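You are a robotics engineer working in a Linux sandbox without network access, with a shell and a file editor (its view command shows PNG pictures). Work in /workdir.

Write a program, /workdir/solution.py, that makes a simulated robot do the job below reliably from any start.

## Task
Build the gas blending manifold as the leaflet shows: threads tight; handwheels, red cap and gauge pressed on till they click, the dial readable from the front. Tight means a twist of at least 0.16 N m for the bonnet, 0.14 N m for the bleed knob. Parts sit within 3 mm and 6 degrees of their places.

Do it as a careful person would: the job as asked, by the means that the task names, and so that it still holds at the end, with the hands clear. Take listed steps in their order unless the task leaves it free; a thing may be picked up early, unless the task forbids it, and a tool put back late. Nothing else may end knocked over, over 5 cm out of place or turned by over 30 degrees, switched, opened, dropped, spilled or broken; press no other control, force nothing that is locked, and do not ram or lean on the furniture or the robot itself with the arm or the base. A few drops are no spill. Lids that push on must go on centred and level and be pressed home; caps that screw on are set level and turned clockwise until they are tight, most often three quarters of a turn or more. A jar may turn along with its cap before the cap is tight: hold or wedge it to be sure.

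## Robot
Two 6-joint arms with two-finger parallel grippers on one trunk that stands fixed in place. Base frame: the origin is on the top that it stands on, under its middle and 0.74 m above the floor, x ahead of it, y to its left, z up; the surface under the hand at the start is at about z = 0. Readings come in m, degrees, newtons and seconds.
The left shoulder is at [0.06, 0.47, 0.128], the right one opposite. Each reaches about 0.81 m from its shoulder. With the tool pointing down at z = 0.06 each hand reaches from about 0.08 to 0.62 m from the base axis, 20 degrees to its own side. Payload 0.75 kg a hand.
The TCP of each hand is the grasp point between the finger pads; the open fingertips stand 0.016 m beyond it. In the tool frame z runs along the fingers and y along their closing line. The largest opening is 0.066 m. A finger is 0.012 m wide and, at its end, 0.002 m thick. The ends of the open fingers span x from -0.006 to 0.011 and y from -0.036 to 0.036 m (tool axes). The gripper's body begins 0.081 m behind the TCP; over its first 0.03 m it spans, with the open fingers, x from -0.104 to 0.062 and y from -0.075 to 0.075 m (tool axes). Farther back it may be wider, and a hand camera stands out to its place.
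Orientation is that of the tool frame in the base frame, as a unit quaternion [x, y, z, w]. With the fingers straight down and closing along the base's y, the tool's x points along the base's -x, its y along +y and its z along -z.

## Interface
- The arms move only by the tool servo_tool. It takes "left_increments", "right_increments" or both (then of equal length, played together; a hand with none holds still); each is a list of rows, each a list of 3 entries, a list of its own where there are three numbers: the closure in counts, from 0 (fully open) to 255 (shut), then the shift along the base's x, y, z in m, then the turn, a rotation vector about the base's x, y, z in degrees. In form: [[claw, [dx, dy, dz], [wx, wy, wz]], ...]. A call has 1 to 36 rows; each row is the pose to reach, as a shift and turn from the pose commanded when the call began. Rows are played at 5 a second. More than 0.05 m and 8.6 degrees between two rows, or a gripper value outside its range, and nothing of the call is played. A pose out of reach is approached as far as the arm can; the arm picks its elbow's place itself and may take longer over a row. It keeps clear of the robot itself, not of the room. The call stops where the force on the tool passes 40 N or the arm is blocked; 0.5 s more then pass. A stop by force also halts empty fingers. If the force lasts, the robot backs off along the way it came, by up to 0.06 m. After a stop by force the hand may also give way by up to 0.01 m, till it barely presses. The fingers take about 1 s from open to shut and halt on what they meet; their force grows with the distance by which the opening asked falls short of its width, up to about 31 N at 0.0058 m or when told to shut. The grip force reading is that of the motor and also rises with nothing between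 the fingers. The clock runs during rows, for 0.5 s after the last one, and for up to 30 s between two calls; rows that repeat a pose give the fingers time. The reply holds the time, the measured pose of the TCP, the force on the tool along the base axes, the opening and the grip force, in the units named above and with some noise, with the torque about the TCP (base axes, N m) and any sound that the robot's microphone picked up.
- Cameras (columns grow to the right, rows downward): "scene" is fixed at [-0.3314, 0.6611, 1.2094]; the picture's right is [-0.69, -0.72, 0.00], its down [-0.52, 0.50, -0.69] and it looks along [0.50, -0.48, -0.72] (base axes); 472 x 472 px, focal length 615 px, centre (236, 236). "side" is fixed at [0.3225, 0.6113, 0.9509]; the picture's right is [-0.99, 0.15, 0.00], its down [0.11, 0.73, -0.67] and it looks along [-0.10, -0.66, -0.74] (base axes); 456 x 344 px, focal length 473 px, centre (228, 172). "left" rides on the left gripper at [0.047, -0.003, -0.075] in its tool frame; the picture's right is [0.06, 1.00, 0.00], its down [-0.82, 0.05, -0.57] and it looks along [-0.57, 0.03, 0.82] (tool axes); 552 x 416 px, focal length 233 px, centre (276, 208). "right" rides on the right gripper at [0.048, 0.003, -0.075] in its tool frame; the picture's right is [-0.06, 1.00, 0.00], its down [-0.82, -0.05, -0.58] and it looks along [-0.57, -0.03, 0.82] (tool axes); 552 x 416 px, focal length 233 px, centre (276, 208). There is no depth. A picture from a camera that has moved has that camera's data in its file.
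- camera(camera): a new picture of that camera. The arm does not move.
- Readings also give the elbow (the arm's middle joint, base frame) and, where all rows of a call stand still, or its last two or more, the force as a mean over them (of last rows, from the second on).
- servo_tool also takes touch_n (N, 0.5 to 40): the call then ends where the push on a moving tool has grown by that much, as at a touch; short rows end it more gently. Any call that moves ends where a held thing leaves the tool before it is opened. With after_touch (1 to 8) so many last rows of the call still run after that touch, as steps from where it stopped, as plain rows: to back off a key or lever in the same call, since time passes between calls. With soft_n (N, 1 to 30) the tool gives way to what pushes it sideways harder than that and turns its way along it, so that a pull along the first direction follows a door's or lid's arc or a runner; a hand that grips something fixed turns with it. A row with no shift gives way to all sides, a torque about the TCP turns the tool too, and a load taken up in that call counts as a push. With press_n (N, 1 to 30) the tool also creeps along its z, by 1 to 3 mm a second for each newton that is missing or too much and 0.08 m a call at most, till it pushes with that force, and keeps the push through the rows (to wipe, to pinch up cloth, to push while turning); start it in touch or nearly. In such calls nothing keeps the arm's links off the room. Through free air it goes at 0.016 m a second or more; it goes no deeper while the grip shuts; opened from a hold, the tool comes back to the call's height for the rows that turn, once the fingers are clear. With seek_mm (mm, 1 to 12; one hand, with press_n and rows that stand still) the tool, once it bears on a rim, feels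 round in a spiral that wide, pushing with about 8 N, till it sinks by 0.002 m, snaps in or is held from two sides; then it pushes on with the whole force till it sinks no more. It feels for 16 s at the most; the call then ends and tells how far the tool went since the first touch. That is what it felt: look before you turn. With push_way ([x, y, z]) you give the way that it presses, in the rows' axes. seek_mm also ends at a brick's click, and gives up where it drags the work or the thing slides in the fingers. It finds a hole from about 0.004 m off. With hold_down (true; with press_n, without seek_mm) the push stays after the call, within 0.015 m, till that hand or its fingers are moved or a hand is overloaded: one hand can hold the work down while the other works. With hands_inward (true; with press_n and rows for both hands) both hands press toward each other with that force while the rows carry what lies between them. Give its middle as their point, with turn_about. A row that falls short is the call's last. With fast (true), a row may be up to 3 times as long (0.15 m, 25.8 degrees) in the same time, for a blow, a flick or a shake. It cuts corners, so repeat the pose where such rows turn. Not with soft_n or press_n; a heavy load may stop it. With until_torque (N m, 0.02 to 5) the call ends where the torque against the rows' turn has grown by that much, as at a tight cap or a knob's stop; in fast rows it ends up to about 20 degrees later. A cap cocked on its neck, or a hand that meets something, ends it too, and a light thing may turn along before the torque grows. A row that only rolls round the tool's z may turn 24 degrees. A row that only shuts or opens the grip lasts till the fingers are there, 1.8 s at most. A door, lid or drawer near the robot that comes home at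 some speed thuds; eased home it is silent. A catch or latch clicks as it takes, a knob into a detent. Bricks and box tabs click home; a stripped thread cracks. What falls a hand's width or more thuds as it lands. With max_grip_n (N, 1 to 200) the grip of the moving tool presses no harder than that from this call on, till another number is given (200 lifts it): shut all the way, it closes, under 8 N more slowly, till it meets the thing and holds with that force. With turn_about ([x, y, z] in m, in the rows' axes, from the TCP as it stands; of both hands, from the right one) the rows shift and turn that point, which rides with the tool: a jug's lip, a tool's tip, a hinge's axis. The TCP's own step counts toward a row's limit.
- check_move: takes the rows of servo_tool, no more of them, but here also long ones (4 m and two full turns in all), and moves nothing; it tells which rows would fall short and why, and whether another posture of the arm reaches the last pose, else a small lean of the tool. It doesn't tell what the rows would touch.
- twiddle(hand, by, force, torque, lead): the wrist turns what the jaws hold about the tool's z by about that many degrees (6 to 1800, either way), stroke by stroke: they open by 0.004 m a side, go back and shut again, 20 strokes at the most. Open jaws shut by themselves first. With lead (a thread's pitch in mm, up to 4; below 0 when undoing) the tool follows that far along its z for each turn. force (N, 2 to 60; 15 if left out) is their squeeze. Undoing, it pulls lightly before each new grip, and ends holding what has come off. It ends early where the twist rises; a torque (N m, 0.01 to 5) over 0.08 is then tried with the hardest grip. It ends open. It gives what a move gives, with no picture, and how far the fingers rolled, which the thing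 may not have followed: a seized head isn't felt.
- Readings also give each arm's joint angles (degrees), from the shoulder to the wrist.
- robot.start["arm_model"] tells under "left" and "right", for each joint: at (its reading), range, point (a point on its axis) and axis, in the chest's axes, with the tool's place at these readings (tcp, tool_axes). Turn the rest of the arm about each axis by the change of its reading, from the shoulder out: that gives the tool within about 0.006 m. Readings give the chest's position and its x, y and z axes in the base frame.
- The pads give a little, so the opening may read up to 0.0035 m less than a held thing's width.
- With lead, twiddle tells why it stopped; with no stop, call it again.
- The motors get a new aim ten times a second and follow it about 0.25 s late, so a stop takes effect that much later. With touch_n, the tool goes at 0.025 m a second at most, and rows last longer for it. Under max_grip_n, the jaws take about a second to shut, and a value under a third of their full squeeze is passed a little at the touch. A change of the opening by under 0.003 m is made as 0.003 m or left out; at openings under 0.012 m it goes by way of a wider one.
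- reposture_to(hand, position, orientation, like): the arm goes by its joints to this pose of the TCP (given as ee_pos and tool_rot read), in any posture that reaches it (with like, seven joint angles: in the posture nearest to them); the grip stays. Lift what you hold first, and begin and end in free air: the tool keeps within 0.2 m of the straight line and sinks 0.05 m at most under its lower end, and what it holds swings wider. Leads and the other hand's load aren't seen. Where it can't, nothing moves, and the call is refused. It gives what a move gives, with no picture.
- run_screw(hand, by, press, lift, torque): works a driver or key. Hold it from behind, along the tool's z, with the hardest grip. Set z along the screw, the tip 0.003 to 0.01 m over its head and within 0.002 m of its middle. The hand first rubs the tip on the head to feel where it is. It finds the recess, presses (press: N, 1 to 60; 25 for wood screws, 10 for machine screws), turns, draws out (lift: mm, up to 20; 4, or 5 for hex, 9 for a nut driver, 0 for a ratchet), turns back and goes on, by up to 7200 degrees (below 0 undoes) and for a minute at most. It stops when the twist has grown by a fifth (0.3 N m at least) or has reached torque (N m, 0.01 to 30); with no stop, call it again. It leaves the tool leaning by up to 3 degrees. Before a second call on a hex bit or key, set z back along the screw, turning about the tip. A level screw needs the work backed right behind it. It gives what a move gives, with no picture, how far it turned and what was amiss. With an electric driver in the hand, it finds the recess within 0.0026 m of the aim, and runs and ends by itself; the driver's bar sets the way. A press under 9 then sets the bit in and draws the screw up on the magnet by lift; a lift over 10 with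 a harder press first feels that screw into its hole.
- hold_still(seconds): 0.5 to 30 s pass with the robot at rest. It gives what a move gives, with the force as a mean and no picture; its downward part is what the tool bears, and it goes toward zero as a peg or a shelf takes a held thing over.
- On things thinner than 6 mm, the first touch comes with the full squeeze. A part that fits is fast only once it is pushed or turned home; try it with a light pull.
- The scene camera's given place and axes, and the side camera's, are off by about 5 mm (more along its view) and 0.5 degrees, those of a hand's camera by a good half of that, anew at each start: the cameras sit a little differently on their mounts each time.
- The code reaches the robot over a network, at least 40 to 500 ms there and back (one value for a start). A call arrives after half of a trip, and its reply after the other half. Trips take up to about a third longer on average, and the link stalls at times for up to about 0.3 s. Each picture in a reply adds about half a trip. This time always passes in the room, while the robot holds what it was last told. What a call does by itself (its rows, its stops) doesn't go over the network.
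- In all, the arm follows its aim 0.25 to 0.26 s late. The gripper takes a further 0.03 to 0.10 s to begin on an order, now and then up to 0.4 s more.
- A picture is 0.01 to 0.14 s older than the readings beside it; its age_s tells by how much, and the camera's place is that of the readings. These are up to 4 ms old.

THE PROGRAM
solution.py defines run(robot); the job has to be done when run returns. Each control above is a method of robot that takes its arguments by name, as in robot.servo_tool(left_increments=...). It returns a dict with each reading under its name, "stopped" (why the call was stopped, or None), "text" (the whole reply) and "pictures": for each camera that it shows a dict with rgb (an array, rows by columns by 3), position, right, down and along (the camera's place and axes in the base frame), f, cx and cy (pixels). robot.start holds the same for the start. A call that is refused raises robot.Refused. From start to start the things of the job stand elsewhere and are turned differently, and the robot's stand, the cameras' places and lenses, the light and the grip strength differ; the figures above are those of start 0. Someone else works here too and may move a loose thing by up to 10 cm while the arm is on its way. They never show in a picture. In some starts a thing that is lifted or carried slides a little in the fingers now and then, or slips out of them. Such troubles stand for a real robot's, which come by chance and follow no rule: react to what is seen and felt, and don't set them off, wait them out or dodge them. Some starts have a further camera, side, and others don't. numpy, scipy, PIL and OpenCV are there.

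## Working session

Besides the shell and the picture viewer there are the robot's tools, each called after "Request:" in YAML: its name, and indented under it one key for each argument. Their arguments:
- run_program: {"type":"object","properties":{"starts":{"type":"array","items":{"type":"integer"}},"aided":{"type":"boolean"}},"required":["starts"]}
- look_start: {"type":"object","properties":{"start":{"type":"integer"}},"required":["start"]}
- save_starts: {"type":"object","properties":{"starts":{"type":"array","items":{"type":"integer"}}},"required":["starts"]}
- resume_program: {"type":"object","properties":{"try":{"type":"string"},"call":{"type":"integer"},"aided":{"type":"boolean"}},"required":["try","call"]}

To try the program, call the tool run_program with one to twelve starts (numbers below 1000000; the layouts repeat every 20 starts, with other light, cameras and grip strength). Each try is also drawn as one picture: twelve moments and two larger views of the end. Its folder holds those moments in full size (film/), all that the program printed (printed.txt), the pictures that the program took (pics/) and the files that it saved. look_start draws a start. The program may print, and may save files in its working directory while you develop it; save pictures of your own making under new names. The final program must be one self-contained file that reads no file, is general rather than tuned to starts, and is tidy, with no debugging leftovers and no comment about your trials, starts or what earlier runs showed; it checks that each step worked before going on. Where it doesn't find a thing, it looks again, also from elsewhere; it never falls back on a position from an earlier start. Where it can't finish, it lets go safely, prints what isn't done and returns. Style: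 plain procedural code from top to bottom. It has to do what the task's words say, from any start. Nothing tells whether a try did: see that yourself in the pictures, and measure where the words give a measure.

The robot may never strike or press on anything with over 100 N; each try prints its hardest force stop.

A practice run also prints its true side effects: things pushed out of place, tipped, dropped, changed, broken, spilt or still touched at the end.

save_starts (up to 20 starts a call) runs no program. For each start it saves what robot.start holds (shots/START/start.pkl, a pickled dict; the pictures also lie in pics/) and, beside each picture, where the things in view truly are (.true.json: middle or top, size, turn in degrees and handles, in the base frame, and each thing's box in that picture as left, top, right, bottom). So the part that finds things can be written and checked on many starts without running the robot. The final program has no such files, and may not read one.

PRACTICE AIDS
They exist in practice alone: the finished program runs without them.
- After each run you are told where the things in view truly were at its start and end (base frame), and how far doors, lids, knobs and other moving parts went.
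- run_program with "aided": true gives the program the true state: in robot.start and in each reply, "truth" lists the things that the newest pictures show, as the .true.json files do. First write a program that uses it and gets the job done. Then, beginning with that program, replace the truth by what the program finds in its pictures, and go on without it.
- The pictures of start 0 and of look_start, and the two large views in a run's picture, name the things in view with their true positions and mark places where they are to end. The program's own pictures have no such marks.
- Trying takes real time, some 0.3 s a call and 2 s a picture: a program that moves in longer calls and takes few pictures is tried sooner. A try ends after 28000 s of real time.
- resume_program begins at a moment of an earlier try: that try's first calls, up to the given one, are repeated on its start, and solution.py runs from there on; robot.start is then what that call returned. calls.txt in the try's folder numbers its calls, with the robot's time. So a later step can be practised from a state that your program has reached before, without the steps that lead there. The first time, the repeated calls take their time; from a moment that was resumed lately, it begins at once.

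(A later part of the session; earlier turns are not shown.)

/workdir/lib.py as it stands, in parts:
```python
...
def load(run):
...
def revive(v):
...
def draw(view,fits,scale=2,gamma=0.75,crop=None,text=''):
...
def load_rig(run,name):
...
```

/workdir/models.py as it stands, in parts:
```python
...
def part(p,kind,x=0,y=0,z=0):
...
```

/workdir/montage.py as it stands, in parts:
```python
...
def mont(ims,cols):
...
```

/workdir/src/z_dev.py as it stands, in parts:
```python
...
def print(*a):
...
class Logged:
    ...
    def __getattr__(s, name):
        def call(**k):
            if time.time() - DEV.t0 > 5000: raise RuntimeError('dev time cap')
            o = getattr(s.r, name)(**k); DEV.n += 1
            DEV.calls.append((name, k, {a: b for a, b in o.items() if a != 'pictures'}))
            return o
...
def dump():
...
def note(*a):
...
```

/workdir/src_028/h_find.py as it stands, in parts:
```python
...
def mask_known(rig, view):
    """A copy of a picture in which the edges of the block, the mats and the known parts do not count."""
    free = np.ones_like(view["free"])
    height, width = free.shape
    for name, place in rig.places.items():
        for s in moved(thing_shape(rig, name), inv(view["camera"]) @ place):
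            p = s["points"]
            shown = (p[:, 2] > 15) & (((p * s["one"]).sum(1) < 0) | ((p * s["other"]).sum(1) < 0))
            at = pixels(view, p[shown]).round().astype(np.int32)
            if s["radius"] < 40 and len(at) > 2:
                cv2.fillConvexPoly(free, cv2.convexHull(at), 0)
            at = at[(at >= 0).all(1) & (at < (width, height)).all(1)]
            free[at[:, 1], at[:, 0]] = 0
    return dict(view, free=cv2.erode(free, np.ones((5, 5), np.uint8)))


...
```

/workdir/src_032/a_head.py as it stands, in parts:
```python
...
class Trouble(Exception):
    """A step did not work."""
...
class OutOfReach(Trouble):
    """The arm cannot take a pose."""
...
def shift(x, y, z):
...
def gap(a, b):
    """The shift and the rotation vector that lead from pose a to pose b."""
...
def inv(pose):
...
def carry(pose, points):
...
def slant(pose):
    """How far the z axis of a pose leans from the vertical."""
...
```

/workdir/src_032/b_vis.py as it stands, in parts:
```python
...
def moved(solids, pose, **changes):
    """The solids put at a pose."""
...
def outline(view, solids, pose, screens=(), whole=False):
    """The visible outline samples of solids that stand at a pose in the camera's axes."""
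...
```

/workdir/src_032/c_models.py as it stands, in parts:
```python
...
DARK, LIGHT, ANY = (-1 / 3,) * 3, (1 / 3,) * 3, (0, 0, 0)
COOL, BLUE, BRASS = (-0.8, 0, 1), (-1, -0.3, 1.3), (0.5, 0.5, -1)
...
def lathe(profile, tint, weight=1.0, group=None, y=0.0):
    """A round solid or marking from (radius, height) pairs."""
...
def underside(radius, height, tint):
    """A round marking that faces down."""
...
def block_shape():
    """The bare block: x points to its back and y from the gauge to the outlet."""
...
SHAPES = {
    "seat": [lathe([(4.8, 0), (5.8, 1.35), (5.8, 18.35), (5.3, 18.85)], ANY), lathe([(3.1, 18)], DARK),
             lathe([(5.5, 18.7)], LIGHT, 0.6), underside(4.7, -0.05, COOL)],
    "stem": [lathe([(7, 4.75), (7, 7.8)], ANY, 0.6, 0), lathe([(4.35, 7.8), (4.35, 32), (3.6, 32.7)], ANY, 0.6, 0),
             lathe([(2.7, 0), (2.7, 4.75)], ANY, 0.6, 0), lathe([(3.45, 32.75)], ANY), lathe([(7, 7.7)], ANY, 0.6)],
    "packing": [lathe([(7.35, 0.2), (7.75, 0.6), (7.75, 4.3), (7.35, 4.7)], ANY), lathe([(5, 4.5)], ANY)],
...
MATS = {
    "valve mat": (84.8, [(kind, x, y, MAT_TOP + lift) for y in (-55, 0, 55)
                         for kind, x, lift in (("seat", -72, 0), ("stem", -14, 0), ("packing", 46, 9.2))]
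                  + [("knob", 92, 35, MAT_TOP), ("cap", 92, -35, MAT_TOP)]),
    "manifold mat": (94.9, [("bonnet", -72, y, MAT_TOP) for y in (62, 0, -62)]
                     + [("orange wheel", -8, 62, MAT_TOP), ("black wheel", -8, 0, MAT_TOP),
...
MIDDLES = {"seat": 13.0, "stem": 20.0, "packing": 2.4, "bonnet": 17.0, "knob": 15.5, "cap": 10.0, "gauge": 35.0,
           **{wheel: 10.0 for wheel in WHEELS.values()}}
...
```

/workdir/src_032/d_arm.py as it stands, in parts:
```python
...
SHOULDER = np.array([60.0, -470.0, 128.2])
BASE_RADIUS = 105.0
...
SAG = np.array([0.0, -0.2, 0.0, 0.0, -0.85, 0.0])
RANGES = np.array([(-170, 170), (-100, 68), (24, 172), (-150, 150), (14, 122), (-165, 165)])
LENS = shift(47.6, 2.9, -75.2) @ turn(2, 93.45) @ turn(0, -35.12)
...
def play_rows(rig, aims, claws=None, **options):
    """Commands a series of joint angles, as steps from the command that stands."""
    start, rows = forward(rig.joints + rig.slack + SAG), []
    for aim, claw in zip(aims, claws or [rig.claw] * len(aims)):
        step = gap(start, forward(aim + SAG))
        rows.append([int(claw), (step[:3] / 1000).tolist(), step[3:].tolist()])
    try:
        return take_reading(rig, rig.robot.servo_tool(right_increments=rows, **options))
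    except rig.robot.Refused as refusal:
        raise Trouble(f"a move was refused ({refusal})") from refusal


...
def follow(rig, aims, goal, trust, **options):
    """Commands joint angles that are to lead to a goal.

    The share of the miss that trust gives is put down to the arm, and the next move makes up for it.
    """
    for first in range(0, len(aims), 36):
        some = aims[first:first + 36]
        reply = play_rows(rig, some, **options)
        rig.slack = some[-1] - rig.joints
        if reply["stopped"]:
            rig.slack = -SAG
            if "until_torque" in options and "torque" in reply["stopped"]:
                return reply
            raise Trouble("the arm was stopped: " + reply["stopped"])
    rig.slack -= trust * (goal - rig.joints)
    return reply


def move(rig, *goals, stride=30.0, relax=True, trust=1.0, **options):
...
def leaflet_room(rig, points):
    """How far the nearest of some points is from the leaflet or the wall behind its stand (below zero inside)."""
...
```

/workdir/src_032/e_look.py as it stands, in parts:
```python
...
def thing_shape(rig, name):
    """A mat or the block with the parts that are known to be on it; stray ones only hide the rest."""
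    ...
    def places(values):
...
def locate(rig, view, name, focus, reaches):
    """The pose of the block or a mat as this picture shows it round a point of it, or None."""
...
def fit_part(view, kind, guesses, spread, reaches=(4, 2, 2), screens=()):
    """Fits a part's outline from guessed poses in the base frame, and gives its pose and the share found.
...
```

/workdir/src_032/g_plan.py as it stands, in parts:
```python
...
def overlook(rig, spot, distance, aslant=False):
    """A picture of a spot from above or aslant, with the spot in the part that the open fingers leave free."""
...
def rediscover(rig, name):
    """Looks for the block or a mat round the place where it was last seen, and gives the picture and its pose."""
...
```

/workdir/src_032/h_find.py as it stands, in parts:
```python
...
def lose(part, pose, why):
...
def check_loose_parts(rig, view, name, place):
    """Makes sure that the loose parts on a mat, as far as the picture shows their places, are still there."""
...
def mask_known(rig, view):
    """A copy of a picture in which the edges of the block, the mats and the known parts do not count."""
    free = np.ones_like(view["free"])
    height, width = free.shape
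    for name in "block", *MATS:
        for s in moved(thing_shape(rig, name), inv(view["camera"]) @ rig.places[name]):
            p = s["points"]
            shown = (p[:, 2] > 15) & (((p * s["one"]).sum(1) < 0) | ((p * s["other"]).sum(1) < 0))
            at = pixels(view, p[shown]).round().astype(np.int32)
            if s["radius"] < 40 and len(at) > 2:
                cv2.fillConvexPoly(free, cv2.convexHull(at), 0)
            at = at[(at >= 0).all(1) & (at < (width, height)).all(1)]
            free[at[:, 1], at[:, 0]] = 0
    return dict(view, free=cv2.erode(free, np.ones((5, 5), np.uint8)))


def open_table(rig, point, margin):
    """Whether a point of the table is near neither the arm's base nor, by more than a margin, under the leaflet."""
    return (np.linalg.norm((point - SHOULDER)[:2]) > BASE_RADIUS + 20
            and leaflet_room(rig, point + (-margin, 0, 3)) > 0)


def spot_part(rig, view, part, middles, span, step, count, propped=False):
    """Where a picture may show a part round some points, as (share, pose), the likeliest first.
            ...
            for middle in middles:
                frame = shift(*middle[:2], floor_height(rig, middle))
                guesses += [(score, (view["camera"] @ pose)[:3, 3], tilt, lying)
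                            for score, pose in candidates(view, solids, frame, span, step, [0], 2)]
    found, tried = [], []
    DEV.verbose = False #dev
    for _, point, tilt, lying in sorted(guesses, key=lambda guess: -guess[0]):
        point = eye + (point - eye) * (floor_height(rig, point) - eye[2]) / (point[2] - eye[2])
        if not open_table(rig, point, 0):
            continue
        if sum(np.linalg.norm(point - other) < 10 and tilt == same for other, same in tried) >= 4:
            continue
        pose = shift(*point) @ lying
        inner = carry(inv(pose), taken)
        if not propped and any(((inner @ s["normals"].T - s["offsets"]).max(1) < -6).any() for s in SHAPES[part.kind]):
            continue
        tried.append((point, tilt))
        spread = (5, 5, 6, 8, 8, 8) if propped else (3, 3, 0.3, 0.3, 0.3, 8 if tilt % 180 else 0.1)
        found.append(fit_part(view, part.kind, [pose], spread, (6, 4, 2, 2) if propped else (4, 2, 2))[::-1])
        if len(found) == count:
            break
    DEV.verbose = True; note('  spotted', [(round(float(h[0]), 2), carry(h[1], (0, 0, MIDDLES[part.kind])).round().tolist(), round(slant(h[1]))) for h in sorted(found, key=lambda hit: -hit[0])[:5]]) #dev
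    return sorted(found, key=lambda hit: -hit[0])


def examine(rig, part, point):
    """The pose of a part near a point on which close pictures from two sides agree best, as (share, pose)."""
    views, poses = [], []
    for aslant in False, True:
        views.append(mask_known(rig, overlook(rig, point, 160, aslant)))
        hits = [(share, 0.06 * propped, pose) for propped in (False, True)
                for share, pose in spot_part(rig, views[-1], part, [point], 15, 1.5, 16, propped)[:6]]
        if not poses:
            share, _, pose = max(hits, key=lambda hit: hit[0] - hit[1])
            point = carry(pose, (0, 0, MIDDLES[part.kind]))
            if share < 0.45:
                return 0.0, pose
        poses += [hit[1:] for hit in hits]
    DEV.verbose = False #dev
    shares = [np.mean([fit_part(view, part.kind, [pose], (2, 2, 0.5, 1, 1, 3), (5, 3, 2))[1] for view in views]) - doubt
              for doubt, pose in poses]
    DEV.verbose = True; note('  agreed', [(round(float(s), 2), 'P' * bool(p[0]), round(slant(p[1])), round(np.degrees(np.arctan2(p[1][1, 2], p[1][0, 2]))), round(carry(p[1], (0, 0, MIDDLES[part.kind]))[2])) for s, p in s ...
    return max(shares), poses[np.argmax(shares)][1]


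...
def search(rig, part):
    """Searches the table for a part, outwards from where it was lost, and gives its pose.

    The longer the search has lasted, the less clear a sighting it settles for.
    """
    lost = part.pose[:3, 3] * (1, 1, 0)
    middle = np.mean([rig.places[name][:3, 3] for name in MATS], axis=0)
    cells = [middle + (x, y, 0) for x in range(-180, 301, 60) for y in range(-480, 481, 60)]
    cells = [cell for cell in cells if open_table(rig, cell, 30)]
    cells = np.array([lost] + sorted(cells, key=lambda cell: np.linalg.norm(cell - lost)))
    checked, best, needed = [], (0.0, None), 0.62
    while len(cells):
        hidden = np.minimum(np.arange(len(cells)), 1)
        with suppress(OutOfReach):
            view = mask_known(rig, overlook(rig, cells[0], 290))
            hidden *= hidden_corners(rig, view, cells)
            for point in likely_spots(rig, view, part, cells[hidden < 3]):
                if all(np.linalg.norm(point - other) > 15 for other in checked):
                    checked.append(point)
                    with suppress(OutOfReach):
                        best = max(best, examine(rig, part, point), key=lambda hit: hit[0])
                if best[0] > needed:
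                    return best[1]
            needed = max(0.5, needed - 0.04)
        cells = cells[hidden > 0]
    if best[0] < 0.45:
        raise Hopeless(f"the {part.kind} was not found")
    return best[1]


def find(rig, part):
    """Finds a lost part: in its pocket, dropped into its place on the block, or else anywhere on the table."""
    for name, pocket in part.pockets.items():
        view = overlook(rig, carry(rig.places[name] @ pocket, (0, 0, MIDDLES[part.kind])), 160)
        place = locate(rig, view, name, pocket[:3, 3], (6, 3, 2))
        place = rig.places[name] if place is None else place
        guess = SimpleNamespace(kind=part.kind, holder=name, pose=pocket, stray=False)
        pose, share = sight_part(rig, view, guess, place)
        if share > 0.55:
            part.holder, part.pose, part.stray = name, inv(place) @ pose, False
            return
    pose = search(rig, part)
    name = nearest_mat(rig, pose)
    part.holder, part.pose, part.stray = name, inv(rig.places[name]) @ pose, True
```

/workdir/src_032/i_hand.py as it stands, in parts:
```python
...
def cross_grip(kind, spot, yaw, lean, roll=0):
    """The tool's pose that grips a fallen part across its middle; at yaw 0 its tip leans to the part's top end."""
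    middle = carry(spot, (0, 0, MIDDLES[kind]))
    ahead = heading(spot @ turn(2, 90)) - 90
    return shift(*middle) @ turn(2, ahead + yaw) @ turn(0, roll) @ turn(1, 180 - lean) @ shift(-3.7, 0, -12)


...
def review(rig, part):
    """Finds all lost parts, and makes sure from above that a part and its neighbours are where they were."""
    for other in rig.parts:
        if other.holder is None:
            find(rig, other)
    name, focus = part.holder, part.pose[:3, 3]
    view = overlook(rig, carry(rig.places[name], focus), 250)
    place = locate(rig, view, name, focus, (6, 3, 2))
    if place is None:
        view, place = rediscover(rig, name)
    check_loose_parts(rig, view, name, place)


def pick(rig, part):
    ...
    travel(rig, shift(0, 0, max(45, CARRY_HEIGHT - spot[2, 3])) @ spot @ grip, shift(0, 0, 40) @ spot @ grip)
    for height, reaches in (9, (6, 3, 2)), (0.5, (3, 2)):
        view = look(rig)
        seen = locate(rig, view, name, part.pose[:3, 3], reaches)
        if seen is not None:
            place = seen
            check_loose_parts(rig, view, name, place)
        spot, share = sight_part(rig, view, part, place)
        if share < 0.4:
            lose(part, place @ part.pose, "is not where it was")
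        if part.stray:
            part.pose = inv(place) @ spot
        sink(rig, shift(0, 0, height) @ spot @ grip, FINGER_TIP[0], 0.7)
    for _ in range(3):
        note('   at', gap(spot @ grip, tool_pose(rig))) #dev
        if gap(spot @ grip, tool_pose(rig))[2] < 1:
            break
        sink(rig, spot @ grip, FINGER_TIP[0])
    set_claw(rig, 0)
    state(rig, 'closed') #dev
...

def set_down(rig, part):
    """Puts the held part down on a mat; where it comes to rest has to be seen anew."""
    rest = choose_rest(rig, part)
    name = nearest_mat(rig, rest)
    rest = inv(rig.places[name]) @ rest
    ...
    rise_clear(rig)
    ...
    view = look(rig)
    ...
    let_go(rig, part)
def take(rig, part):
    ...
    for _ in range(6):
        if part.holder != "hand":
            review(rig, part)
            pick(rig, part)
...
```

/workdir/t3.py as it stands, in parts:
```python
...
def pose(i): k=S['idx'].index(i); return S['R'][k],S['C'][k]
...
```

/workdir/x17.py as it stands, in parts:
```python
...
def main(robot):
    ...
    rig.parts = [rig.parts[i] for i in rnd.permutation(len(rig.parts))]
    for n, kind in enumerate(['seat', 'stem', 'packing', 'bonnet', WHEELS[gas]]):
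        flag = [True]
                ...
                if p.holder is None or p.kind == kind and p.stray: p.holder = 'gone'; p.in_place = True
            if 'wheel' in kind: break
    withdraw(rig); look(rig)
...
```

View /workdir/v/a.png

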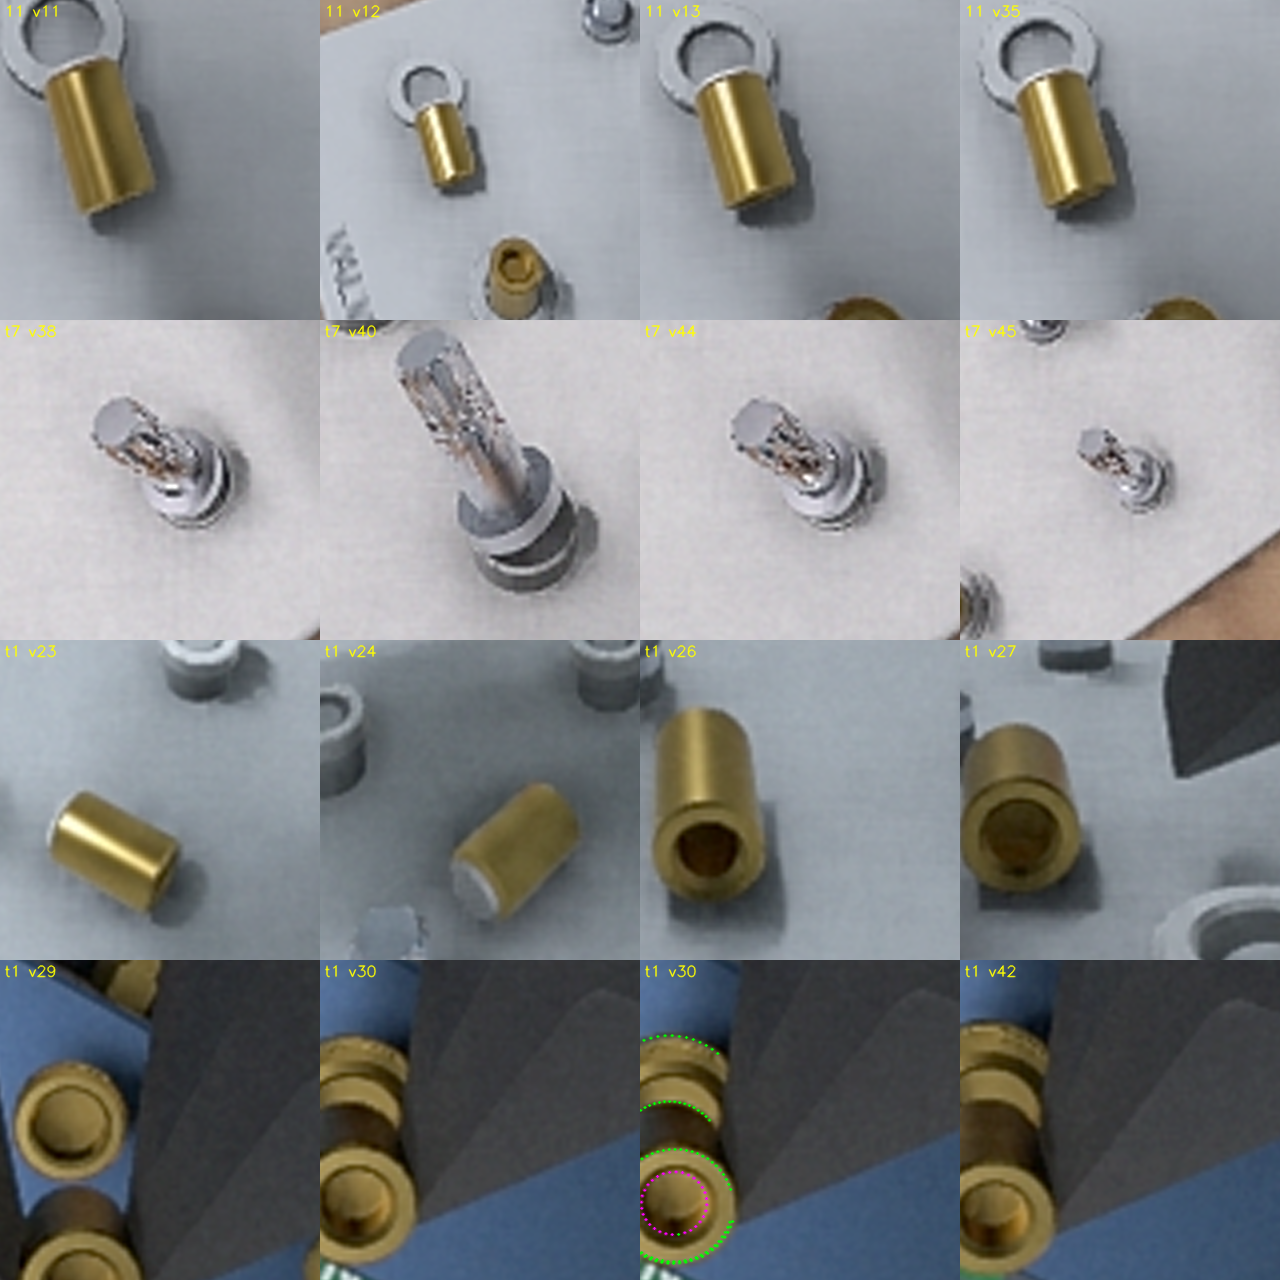

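```bash
cd /workdir && python - <<'E'
def sub(path, old, new):
    s=open(path).read(); assert s.count(old)==1,(path,old,s.count(old)); open(path,'w').write(s.replace(old,new))
sub('src/d_arm.py','RANGES = np.array([(-170, 170),','RANGES = np.array([(-170, 75),')
sub('src/d_arm.py','''    except rig.robot.Refused as refusal:
''','''    except rig.robot.Refused as refusal:
        rig.slack = -SAG
''')
sub('src/d_arm.py','''            raise Trouble("the arm was stopped: " + reply["stopped"])
''','''            raise Trouble("the arm was stopped: " + reply["stopped"])
        if "out of reach" in reply["text"] and np.abs(rig.slack).max() > 2.5:
            rig.slack = -SAG
            raise OutOfReach("the arm fell short of a pose")
''')
sub('src/h_find.py','''            share, _, pose = max(hits, key=lambda hit: hit[0] - hit[1])
            point = carry(pose, (0, 0, MIDDLES[part.kind]))
            if share < 0.45:
                return 0.0, pose
''','''            share, _, pose = max(hits, key=lambda hit: hit[0] - hit[1], default=(0.0, 0.0, None))
            if share < 0.45:
                return 0.0, None
            point = carry(pose, (0, 0, MIDDLES[part.kind]))
''')
sub('src/h_find.py','''        view = overlook(rig, carry(rig.places[name] @ pocket, (0, 0, MIDDLES[part.kind])), 160)
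        place = locate(rig, view, name, pocket[:3, 3], (6, 3, 2))
        place = rig.places[name] if place is None else place
''','''        view, place = look_at(rig, name, carry(pocket, (0, 0, MIDDLES[part.kind])), 160)
''')
open('src/g_plan.py','a').write('''

def look_at(rig, name, focus, distance):
    """A picture of a point of the block or a mat, and the pose of that thing in it."""
    view = overlook(rig, carry(rig.places[name], focus), distance)
    place = locate(rig, view, name, focus, (6, 3, 2))
    return rediscover(rig, name) if place is None else (view, place)
''')
sub('src/i_hand.py','''    name, focus = part.holder, part.pose[:3, 3]
    view = overlook(rig, carry(rig.places[name], focus), 250)
    place = locate(rig, view, name, focus, (6, 3, 2))
    if place is None:
        view, place = rediscover(rig, name)
    check_loose_parts(rig, view, name, place)
''','''    view, place = look_at(rig, part.holder, part.pose[:3, 3], 250)
    check_loose_parts(rig, view, part.holder, place)
''')
sub('src/i_hand.py','''        if part.holder != "hand":
            review(rig, part)''','''        if part.holder == "hand" and part.fallen:
            set_down(rig, part)
        if part.holder != "hand":
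            review(rig, part)''')
sub('src/i_hand.py','''            return
        set_down(rig, part)
''','''            return
''')
sub('src/i_hand.py','''    middle = carry(spot, (0, 0, MIDDLES[kind]))
    ahead''','''    middle = carry(spot, (0, 0, MIDDLES[kind] + 2.5 * (kind == "seat" and slant(spot) < 160)))
    ahead''')
E
cat > t_l.py <<'E'
from t_v import *
rig=load_rig('033_start7','drop0'); print(gap(np.eye(4),rig.places['leaflet']))
calls,views=load('033_start7'); ims=[]
for i in (45,48,49):
    v=revive(dict(views[i])); line=outline(v,rig.bare['leaflet'],inv(v['camera'])@rig.places['leaflet'])
    ims.append(draw(v,[line],1,0.8,text=str(i)))
calls,views=load('033_start11'); rig=load_rig('033_start11','drop0')
for i in (12,20,21):
    v=revive(dict(views[i])); line=outline(v,rig.bare['leaflet'],inv(v['camera'])@rig.places['leaflet'])
    ims.append(draw(v,[line],1,0.8,text=str(i)))
cv2.imwrite('v/a.png',mont(ims,3))
E
python t_l.py
```

```text
[ 472.68 -237.14    0.      0.      0.      0.43]
```

View /workdir/v/a.png

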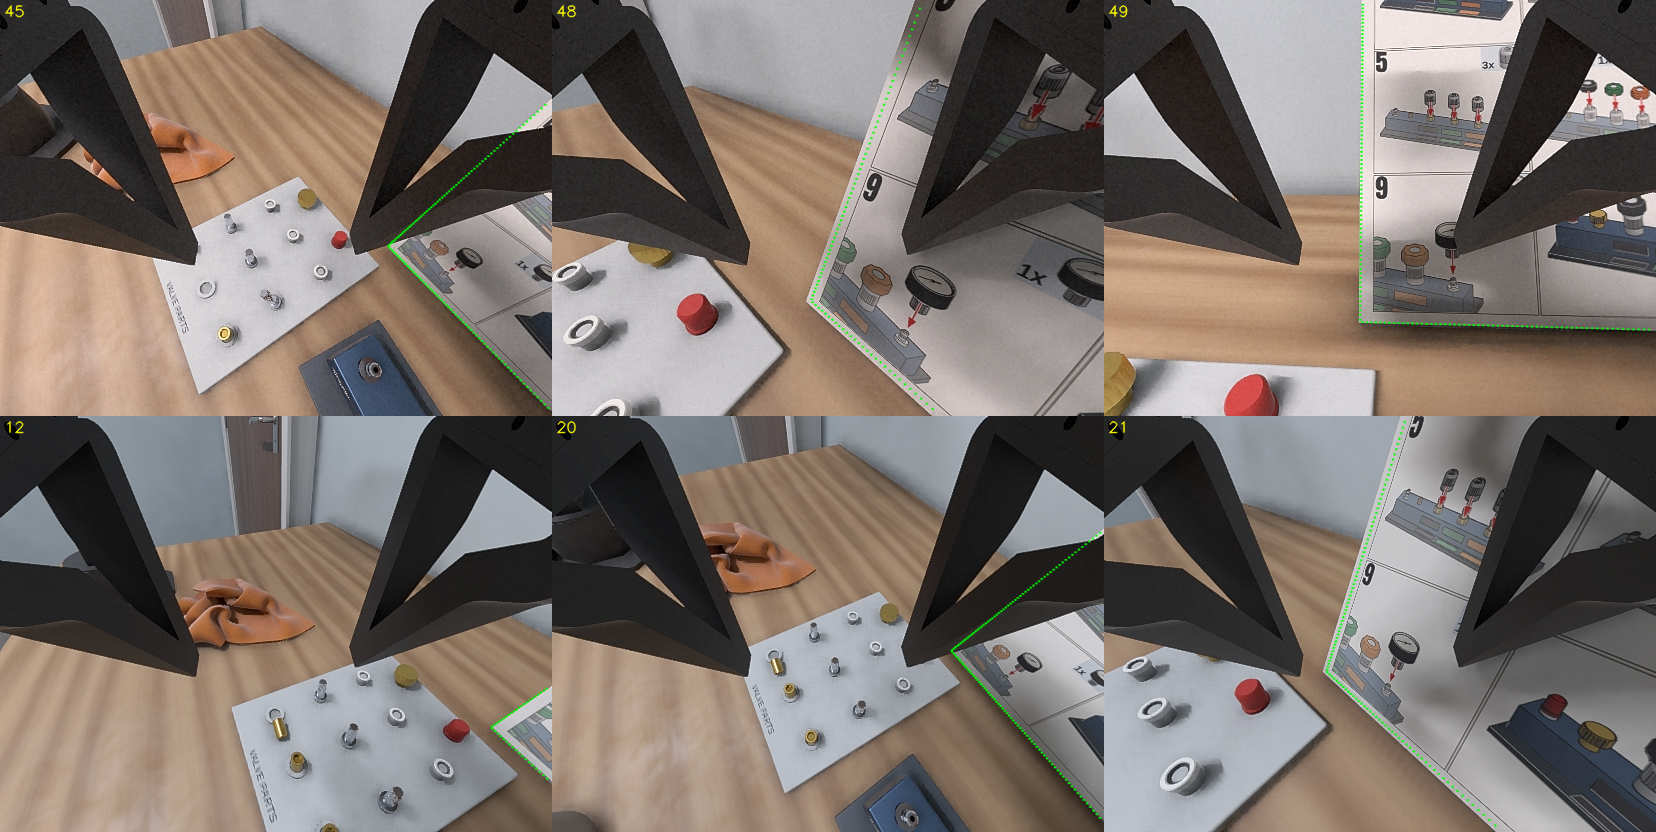

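```bash
cd /workdir && python - <<'E'
def sub(path, old, new):
    s=open(path).read(); assert s.count(old)==1,(path,old,s.count(old)); open(path,'w').write(s.replace(old,new))
sub('src/h_find.py','''    """A copy of a picture in which the edges of the block, the mats and the known parts do not count."""''','''    """A copy of a picture in which the known parts and the edges of the other known things do not count."""''')
sub('src/h_find.py','''    for name in "block", *MATS:
        for s in moved(thing_shape(rig, name), inv(view["camera"]) @ rig.places[name]):''','''    for name, place in rig.places.items():
        for s in moved(thing_shape(rig, name), inv(view["camera"]) @ place):''')
sub('src/h_find.py','''            if s["radius"] < 40 and len(at) > 2:''','''            if s["radius"] < 40 and (name == "block" or s["group"] is not None) and len(at) > 2:''')
sub('src/i_hand.py','''        if share < 0.4:
            lose(''','''        if share < 0.4:
            if seen is not None:
                part.pockets.pop(name, None)
            lose(''')
E
cat > t_s.py <<'E'
from lib import *
import lib,time,re
top=[lathe([(3.1, 18)], DARK), lathe([(5.5, 18.7)], LIGHT, 0.6), underside(4.7, -0.05, COOL)]
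new=[(5.3, 1.2), (5.8, 1.7), (5.8, 18.35), (5.3, 18.85)]
V={'old':[lathe([(4.8, 0), (5.8, 1.35), (5.8, 18.35), (5.3, 18.85)], ANY)]+top,
   'new':[lathe(new, ANY)]+top,
   'newB':[lathe(new, BRASS)]+top}
def case(run,cp,kind,idx,point,which=None):
    rig=load_rig(run,cp); calls,views=load(run)
    part=[p for p in rig.parts if p.holder=='hand'] or [min((p for p in rig.parts if p.kind==kind and not p.in_place),key=lambda p:np.linalg.norm((rig.places[p.holder]@p.pose)[:3,3]-point))]
    part=part[0]
    if part.kind!=kind:
        part.holder='gone'; part=min((p for p in rig.parts if p.kind==kind),key=lambda p:np.linalg.norm((rig.places[p.holder]@p.pose)[:3,3]-point))
    part.holder=None
    out=[]
    for i in idx:
        v=mask_known(rig,revive(dict(views[i])))
        for propped in False,True:
            h=spot_part(rig,v,part,[np.array(point,float)],15,1.5,16,propped)
            out.append(f"{h[0][0]:.2f}@{carry(h[0][1],(0,0,MIDDLES[kind])).round().astype(int)}/{slant(h[0][1]):.0f}" if h else '-')
    return ' '.join(out)
if sys.argv[1]=='a':
  for name,shape in V.items():
    SHAPES['seat']=shape; print(name)
    print(' true 11',case('033_start11','drop0','seat',(13,35),(243,88,14)))
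    print(' true 1 ',case('033_start1','drop0','seat',(23,24),(316,29,14)))
    print(' towel  ',case('033_start11','drop0','seat',(14,15),(166,274,6)))
else:
  print('stem true',case('033_start7','drop0','stem',(38,44),(304,-8,25)))
  print('stem leaflet',case('033_start7','drop0','stem',(48,49),(471,-40,6)))
  # upright shares
  for name,shape in V.items():
    SHAPES['seat']=shape; res={'pocket':[],'hand':[],'placed':[]}
    for run in ('032_start26','032_start27','032_start28','032_start30'):
        calls,views=load(run); L=open(f'runs/{run}/dev.txt').read().split('\n')
        rows=[(int(re.search(r' v(\d+)\]',l).group(1))) for l in L if '  fit seat' in l][:18]
        for n,vi in enumerate(rows):
            v=revive(dict(views[vi])); f=[f for f in v['fits'] if f['length']<100 and abs(np.linalg.norm(f['pose'][:3,3])-130)<70]
            f=v['fits'][-1]; pose=v['camera']@f['pose']@shift(0,0,-13)
            if n%6==5:
                scr=moved([s for s in block_shape() if not s['flat']],inv(v['camera'])@v['camera']@v['fits'][0]['pose'],margin=0.0)
            else: scr=[]
            if n%6>=2: res['hand' if n%6<5 else 'placed'].append(fit_part(v,'seat',[pose],(0.5,0.5,1,1,1,0.1),screens=scr)[1])
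    print(name,{k:(np.round(np.min(x),2),np.round(np.mean(x),2)) for k,x in res.items() if x})
E
(python t_s.py a > a.txt 2>&1 &) ; python t_s.py b; sleep 25; cat a.txt
```

```text
stem true 0.42@[308  -3  14]/96 0.55@[306  -4  28]/29 0.38@[304  -6  28]/0 0.53@[307  -4  21]/44
stem leaflet 0.60@[471 -37   6]/96 0.64@[482 -24  11]/131 0.35@[470 -52   6]/96 0.47@[473 -43  15]/53
old {'hand': (np.float64(0.53), np.float64(0.68)), 'placed': (np.float64(0.48), np.float64(0.58))}
new {'hand': (np.float64(0.47), np.float64(0.67)), 'placed': (np.float64(0.48), np.float64(0.57))}
newB {'hand': (np.float64(0.38), np.float64(0.57)), 'placed': (np.float64(0.44), np.float64(0.49))}
```

```bash
cd /workdir && sleep 20; cat a.txt
```

```text
old
 true 11 0.50@[238  99  14]/180 0.76@[239  87  17]/110 0.46@[238  99  14]/180 0.67@[239  87  15]/109
 true 1  0.67@[313  34  14]/90 0.85@[317  29  12]/103 0.60@[316  29  14]/90 0.69@[316  29  14]/94
 towel   0.56@[166 274   6]/90 0.56@[166 274   6]/90 0.59@[159 280   6]/180 0.56@[165 274   6]/89
new
 true 11 0.50@[238  99  14]/180 0.64@[239  95  16]/70 0.46@[238  99  14]/180 0.51@[243  92   9]/127
 true 1  0.73@[313  34  14]/90 0.76@[312  35  14]/73 0.51@[316  29  14]/90 0.71@[313  30  16]/96
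 towel   0.55@[166 273   6]/90 0.54@[166 273   6]/92 0.59@[159 279   6]/180 0.53@[165 273   6]/90
newB
 true 11 0.50@[239  94  14]/90 0.70@[239  88  14]/113 0.52@[239  89  14]/90 0.69@[239  88  15]/113
 true 1  0.74@[313  34  14]/90 0.83@[312  34  15]/78 0.60@[315  30  14]/90 0.73@[316  29  13]/95
 towel   0.30@[159 277   6]/90 0.45@[163 280  11]/63 0.35@[163 278   6]/90 0.39@[166 278  11]/62
```

```bash
cd /workdir && python - <<'E'
def sub(path, old, new):
    s=open(path).read(); assert s.count(old)==1,(path,old,s.count(old)); open(path,'w').write(s.replace(old,new))
sub('src/h_find.py','''def open_table(rig, point, margin):
    """Whether a point of the table is near neither the arm's base nor, by more than a margin, under the leaflet."""
    return (np.linalg.norm((point - SHOULDER)[:2]) > BASE_RADIUS + 20
            and leaflet_room(rig, point + (-margin, 0, 3)) > 0)
''','''def open_table(rig, point, margin=0.0):
    """Whether a point lies clear of the arm's base and, give or take a margin, of the leaflet."""
    return (np.linalg.norm((point - SHOULDER)[:2]) > BASE_RADIUS + 20
            and leaflet_room(rig, np.array([point[0] + 8 - margin, point[1], 3])) > 0)


def plausible(part, share, pose):
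    """The share of a lost part's outline that was found at a pose, less a doubt that grows with the distance."""
    return share - np.linalg.norm((pose - part.pose)[:2, 3]) / 2500
''')
sub('src/h_find.py','if not open_table(rig, point, 0):','if not open_table(rig, point):')
sub('src/h_find.py','''    return sorted(found, key=lambda hit: -hit[0])
''','''    found = [(share, pose) for share, pose in found if open_table(rig, carry(pose, (0, 0, MIDDLES[part.kind])))]
    return sorted(found, key=lambda hit: -plausible(part, *hit))
''')
sub('src/h_find.py','''    return max(shares), poses[np.argmax(shares)][1]
''','''    pose = poses[np.argmax(shares)][1]
    return plausible(part, max(shares), pose), pose
''')
sub('src/h_find.py','(0.0, None), 0.62','(0.0, None), 0.58')
sub('src/h_find.py','needed = max(0.5, needed - 0.04)','needed = max(0.46, needed - 0.04)')
sub('src/h_find.py','if best[0] < 0.45:','if best[0] < 0.38:')
sub('src/h_find.py','open_table(rig, cell, 30)','open_table(rig, cell, 38)')
E
sed -i "s/for n, kind in enumerate(\['seat', 'stem', 'packing', 'bonnet', WHEELS\[gas\]\]):/for n, kind in enumerate(['seat', 'stem', 'gauge']):\n        if kind == 'gauge': y = GAUGE/; s/if 'wheel' in kind: break/if 'wheel' in kind or kind == 'gauge': break/" x17.py
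sed -i 's/DEV.t0 > 5000/DEV.t0 > 2400/' src/z_dev.py
cat > final.sh <<'E'
#!/bin/bash
cd /workdir; cat src/[a-y]_*.py | grep -v '#dev$' > final.py; python -m py_compile final.py
python -m pyflakes final.py 2>/dev/null; awk 'length>120{print FILENAME": "FNR": "length}' final.py; grep -n "DEV\|note(\|keep_fit\|checkpoint\|dump(" final.py; wc -l final.py
E
chmod +x final.sh; ./final.sh; ./build.sh x17.py; sed -n '/^def examine/,/^def hidden_corners/p;/^def search/,$p' src/h_find.py | cut -c1-130
```

```text
final.py: 1285: 121
final.py: 1308: 122
1599 final.py
def examine(rig, part, point):
    """The pose of a part near a point on which close pictures from two sides agree best, as (share, pose)."""
    views, poses = [], []
    for aslant in False, True:
        views.append(mask_known(rig, overlook(rig, point, 160, aslant)))
        hits = [(share, 0.06 * propped, pose) for propped in (False, True)
                for share, pose in spot_part(rig, views[-1], part, [point], 15, 1.5, 16, propped)[:6]]
        if not poses:
            share, _, pose = max(hits, key=lambda hit: hit[0] - hit[1], default=(0.0, 0.0, None))
            if share < 0.45:
                return 0.0, None
            point = carry(pose, (0, 0, MIDDLES[part.kind]))
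        poses += [hit[1:] for hit in hits]
    DEV.verbose = False #dev
    shares = [np.mean([fit_part(view, part.kind, [pose], (2, 2, 0.5, 1, 1, 3), (5, 3, 2))[1] for view in views]) - doubt
              for doubt, pose in poses]
    DEV.verbose = True; note('  agreed', [(round(float(s), 2), 'P' * bool(p[0]), round(slant(p[1])), round(np.degrees(np.arctan2(p
    pose = poses[np.argmax(shares)][1]
    return plausible(part, max(shares), pose), pose


def hidden_corners(rig, view, cells):
def search(rig, part):
    """Searches the table for a part, outwards from where it was lost, and gives its pose.

    The longer the search has lasted, the less clear a sighting it settles for.
    """
    lost = part.pose[:3, 3] * (1, 1, 0)
    middle = np.mean([rig.places[name][:3, 3] for name in MATS], axis=0)
    cells = [middle + (x, y, 0) for x in range(-180, 301, 60) for y in range(-480, 481, 60)]
    cells = [cell for cell in cells if open_table(rig, cell, 38)]
    cells = np.array([lost] + sorted(cells, key=lambda cell: np.linalg.norm(cell - lost)))
    checked, best, needed = [], (0.0, None), 0.58
    while len(cells):
        hidden = np.minimum(np.arange(len(cells)), 1)
        with suppress(OutOfReach):
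            view = mask_known(rig, overlook(rig, cells[0], 290))
            hidden *= hidden_corners(rig, view, cells)
            for point in likely_spots(rig, view, part, cells[hidden < 3]):
                if all(np.linalg.norm(point - other) > 15 for other in checked):
                    checked.append(point)
                    with suppress(OutOfReach):
                        best = max(best, examine(rig, part, point), key=lambda hit: hit[0])
                if best[0] > needed:
                    return best[1]
            needed = max(0.46, needed - 0.04)
        cells = cells[hidden > 0]
    if best[0] < 0.38:
        raise Hopeless(f"the {part.kind} was not found")
    return best[1]


def find(rig, part):
    """Finds a lost part: in its pocket, dropped into its place on the block, or else anywhere on the table."""
    for name, pocket in part.pockets.items():
        view, place = look_at(rig, name, carry(pocket, (0, 0, MIDDLES[part.kind])), 160)
        guess = SimpleNamespace(kind=part.kind, holder=name, pose=pocket, stray=False)
        pose, share = sight_part(rig, view, guess, place)
        if share > 0.55:
            part.holder, part.pose, part.stray = name, inv(place) @ pose, False
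            return
    pose = search(rig, part)
    name = nearest_mat(rig, pose)
    part.holder, part.pose, part.stray = name, inv(rig.places[name]) @ pose, True
```

Request:
run_program:
  starts: [11,1,7,14]
  aided: true

```text
start 11: the program ran to its end; ended at 943 s after 379 calls; force stops 0; side effects: none; picture: runs/034_start11/film.png
truly, at the start (base frame, m): manifold block middle [0.296, -0.241, 0.033], turned -86.0 degrees; valve seat middle [0.248, 0.1, 0.017], turned -90.0 degrees; valve stem middle [0.306, 0.1, 0.024], turned -90.0 degrees; valve seat middle [0.248, 0.045, 0.017], turned -90.0 degrees; valve stem middle [0.306, 0.045, 0.024], turned -90.0 degrees; stem packing middle [0.366, 0.045, 0.02], turned -90.0 degrees; valve seat middle [0.248, -0.01, 0.017], turned -90.0 degrees; valve stem middle [0.306, -0.01, 0.024], turned -90.0 degrees; stem packing middle [0.366, -0.01, 0.02], turned -90.0 degrees; bonnet middle [0.248, -0.473, 0.025], turned -90.0 degrees; black handwheel middle [0.312, -0.535, 0.018], turned -90.0 degrees; bonnet middle [0.248, -0.535, 0.025], turned -90.0 degrees; green handwheel middle [0.312, -0.597, 0.018], turned -90.0 degrees; bonnet middle [0.248, -0.597, 0.025], turned -90.0 degrees; orange handwheel middle [0.312, -0.473, 0.018], turned -90.0 degrees; bleed knob middle [0.412, 0.08, 0.019], turned -90.0 degrees
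truly, at the end (base frame, m): manifold block middle [0.296, -0.241, 0.033], turned -86.0 degrees; valve seat middle [0.354, -0.585, 0.014], turned 179.0 degrees; valve stem middle [0.306, 0.1, 0.024], turned -90.0 degrees; stem packing middle [0.366, 0.1, 0.02], turned -90.0 degrees; valve seat middle [0.248, 0.045, 0.017], turned -90.0 degrees; valve stem middle [0.301, -0.319, 0.08], turned -130.0 degrees; stem packing middle [0.366, 0.045, 0.02], turned -90.0 degrees; valve seat middle [0.301, -0.319, 0.058], turned -123.0 degrees; valve stem middle [0.306, -0.01, 0.024], turned -90.0 degrees; stem packing middle [0.366, -0.01, 0.02], turned -90.0 degrees; bonnet middle [0.252, -0.474, 0.025], turned -89.0 degrees; black handwheel middle [0.316, -0.535, 0.018], turned -89.0 degrees; bonnet middle [0.252, -0.536, 0.025], turned -89.0 degrees; green handwheel middle [0.295, -0.595, 0.018], turned -93.0 degrees; bonnet middle [0.253, -0.598, 0.025], turned -89.0 degrees; orange handwheel middle [0.316, -0.473, 0.018], turned -89.0 degrees
[379 v119] END [('seat', 'FAIL the seat could not ', 352), ('seat', 'ok', 35), ('stem', 'ok', 185), ('gauge', 'ok', 337)] real time 2398

start 1: the program ran to its end; ended at 992 s after 170 calls; force stops 0; side effects: none; picture: runs/034_start1/film.png
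truly, at the start (base frame, m): manifold block middle [0.302, -0.249, 0.033], turned -86.0 degrees; valve seat middle [0.248, 0.1, 0.017], turned -90.0 degrees; valve stem middle [0.306, 0.1, 0.024], turned -90.0 degrees; stem packing middle [0.366, 0.1, 0.02], turned -90.0 degrees; valve seat middle [0.248, 0.045, 0.017], turned -90.0 degrees; valve stem middle [0.306, 0.045, 0.024], turned -90.0 degrees; stem packing middle [0.366, 0.045, 0.02], turned -90.0 degrees; valve seat middle [0.248, -0.01, 0.017], turned -90.0 degrees; valve stem middle [0.306, -0.01, 0.024], turned -90.0 degrees; stem packing middle [0.366, -0.01, 0.02], turned -90.0 degrees; bonnet middle [0.248, -0.473, 0.025], turned -90.0 degrees; black handwheel middle [0.312, -0.535, 0.018], turned -90.0 degrees; bonnet middle [0.248, -0.535, 0.025], turned -90.0 degrees; green handwheel middle [0.312, -0.597, 0.018], turned -90.0 degrees; bonnet middle [0.248, -0.597, 0.025], turned -90.0 degrees; orange handwheel middle [0.312, -0.473, 0.018], turned -90.0 degrees
truly, at the end (base frame, m): manifold block middle [0.302, -0.249, 0.033], turned -86.0 degrees; valve seat middle [0.248, 0.1, 0.017], turned -90.0 degrees; valve stem middle [0.306, 0.1, 0.024], turned -90.0 degrees; stem packing middle [0.366, 0.1, 0.02], turned -90.0 degrees; valve seat middle [0.248, 0.045, 0.017], turned -90.0 degrees; valve stem middle [0.306, 0.045, 0.024], turned -90.0 degrees; stem packing middle [0.366, 0.045, 0.02], turned -90.0 degrees; valve seat middle [0.268, -0.051, 0.006], turned 14.0 degrees; valve stem middle [0.306, -0.01, 0.024], turned -90.0 degrees; stem packing middle [0.366, -0.01, 0.02], turned -90.0 degrees; bonnet middle [0.248, -0.473, 0.025], turned -90.0 degrees; black handwheel middle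 [0.312, -0.535, 0.018], turned -90.0 degrees; bonnet middle [0.248, -0.535, 0.025], turned -90.0 degrees; green handwheel middle [0.312, -0.597, 0.018], turned -90.0 degrees; bonnet middle [0.248, -0.597, 0.025], turned -90.0 degrees; orange handwheel middle [0.312, -0.473, 0.018], turned -90.0 degrees
                 ~~~~~~~~~~~~~~~~^^^^^^^^^^^^^^^^
  File "solution.py", line 1640, in call
    if time.time() - DEV.t0 > 2400: raise RuntimeError('dev time cap')
                                    ^^^^^^^^^^^^^^^^^^^^^^^^^^^^^^^^^^
RuntimeError: dev time cap
 real time 2434

start 7: the program ran to its end; ended at 958 s after 237 calls; force stops 0; side effects: none; picture: runs/034_start7/film.png
truly, at the start (base frame, m): manifold block middle [0.323, -0.242, 0.033], turned -97.0 degrees; valve seat middle [0.248, 0.1, 0.017], turned -90.0 degrees; valve stem middle [0.306, 0.1, 0.024], turned -90.0 degrees; stem packing middle [0.366, 0.1, 0.02], turned -90.0 degrees; valve seat middle [0.248, 0.045, 0.017], turned -90.0 degrees; valve stem middle [0.306, 0.045, 0.024], turned -90.0 degrees; stem packing middle [0.366, 0.045, 0.02], turned -90.0 degrees; valve seat middle [0.248, -0.01, 0.017], turned -90.0 degrees; valve stem middle [0.306, -0.01, 0.024], turned -90.0 degrees; stem packing middle [0.366, -0.01, 0.02], turned -90.0 degrees; bonnet middle [0.248, -0.473, 0.025], turned -90.0 degrees; black handwheel middle [0.312, -0.535, 0.018], turned -90.0 degrees; bonnet middle [0.248, -0.535, 0.025], turned -90.0 degrees; green handwheel middle [0.312, -0.597, 0.018], turned -90.0 degrees; bonnet middle [0.248, -0.597, 0.025], turned -90.0 degrees; orange handwheel middle [0.312, -0.473, 0.018], turned -90.0 degrees
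truly, at the end (base frame, m): manifold block middle [0.323, -0.242, 0.033], turned -97.0 degrees; valve seat middle [0.248, 0.1, 0.017], turned -90.0 degrees; valve stem middle [0.306, 0.1, 0.024], turned -90.0 degrees; stem packing middle [0.366, 0.1, 0.02], turned -90.0 degrees; valve seat middle [0.321, -0.257, 0.058], turned -133.0 degrees; valve stem middle [0.306, 0.045, 0.024], turned -90.0 degrees; stem packing middle [0.366, 0.045, 0.02], turned -90.0 degrees; valve seat middle [0.248, -0.01, 0.017], turned -90.0 degrees; valve stem middle [0.317, -0.181, 0.053], turned -79.0 degrees; stem packing middle [0.366, -0.01, 0.02], turned -90.0 degrees; bonnet middle [0.248, -0.473, 0.025], turned -90.0 degrees; black handwheel middle [0.312, -0.535, 0.018], turned -90.0 degrees; bonnet middle [0.248, -0.535, 0.025], turned -90.0 degrees; green handwheel middle [0.312, -0.597, 0.018], turned -90.0 degrees; bonnet middle [0.248, -0.597, 0.025], turned -90.0 degrees; orange handwheel middle [0.312, -0.473, 0.018], turned -90.0 degrees
~~~~~~~~~~~~~~~^^^^^^^^^^^^^^^^^^^^^^^^^^^^^^^^^^
  File "solution.py", line 1640, in call
    if time.time() - DEV.t0 > 2400: raise RuntimeError('dev time cap')
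                                    ^^^^^^^^^^^^^^^^^^^^^^^^^^^^^^^^^^
RuntimeError: dev time cap
 real time 2430

start 14: the program ran to its end; ended at 860 s after 237 calls; force stops 0; side effects: none; picture: runs/034_start14/film.png
truly, at the start (base frame, m): manifold block middle [0.327, -0.241, 0.033], turned -85.0 degrees; valve seat middle [0.248, 0.1, 0.017], turned -90.0 degrees; valve stem middle [0.306, 0.1, 0.024], turned -90.0 degrees; valve seat middle [0.248, 0.045, 0.017], turned -90.0 degrees; valve stem middle [0.306, 0.045, 0.024], turned -90.0 degrees; stem packing middle [0.366, 0.045, 0.02], turned -90.0 degrees; valve seat middle [0.248, -0.01, 0.017], turned -90.0 degrees; valve stem middle [0.306, -0.01, 0.024], turned -90.0 degrees; stem packing middle [0.366, -0.01, 0.02], turned -90.0 degrees; bonnet middle [0.248, -0.473, 0.025], turned -90.0 degrees; black handwheel middle [0.312, -0.535, 0.018], turned -90.0 degrees; bonnet middle [0.248, -0.535, 0.025], turned -90.0 degrees; green handwheel middle [0.312, -0.597, 0.018], turned -90.0 degrees; bonnet middle [0.248, -0.597, 0.025], turned -90.0 degrees; orange handwheel middle [0.312, -0.473, 0.018], turned -90.0 degrees; bleed knob middle [0.412, 0.08, 0.019], turned -90.0 degrees
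truly, at the end (base frame, m): manifold block middle [0.327, -0.241, 0.033], turned -85.0 degrees; valve seat middle [0.248, 0.1, 0.017], turned -90.0 degrees; valve stem middle [0.306, 0.1, 0.024], turned -90.0 degrees; valve seat middle [0.367, -0.587, 0.014], turned 1.0 degrees; valve stem middle [0.306, 0.045, 0.024], turned -90.0 degrees; valve seat middle [0.248, -0.01, 0.017], turned -90.0 degrees; valve stem middle [0.306, -0.01, 0.024], turned -90.0 degrees; bonnet middle [0.248, -0.473, 0.025], turned -90.0 degrees; black handwheel middle [0.313, -0.535, 0.018], turned -90.0 degrees; bonnet middle [0.249, -0.535, 0.025], turned -90.0 degrees; green handwheel middle [0.313, -0.597, 0.018], turned -90.0 degrees; bonnet middle [0.249, -0.597, 0.025], turned -90.0 degrees; orange handwheel middle [0.312, -0.473, 0.018], turned -90.0 degrees; bleed knob middle [0.412, 0.08, 0.019], turned -90.0 degrees; red outlet cap middle [0.412, 0.01, 0.017], turned -90.0 degrees; line gauge middle [0.387, -0.535, 0.03], turned -90.0 degrees
                 ~~~~~~~~~~~~~~~~^^^^^^^^^^^^^^^^
  File "solution.py", line 1640, in call
    if time.time() - DEV.t0 > 2400: raise RuntimeError('dev time cap')
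                                    ^^^^^^^^^^^^^^^^^^^^^^^^^^^^^^^^^^
RuntimeError: dev time cap
 real time 2404
```

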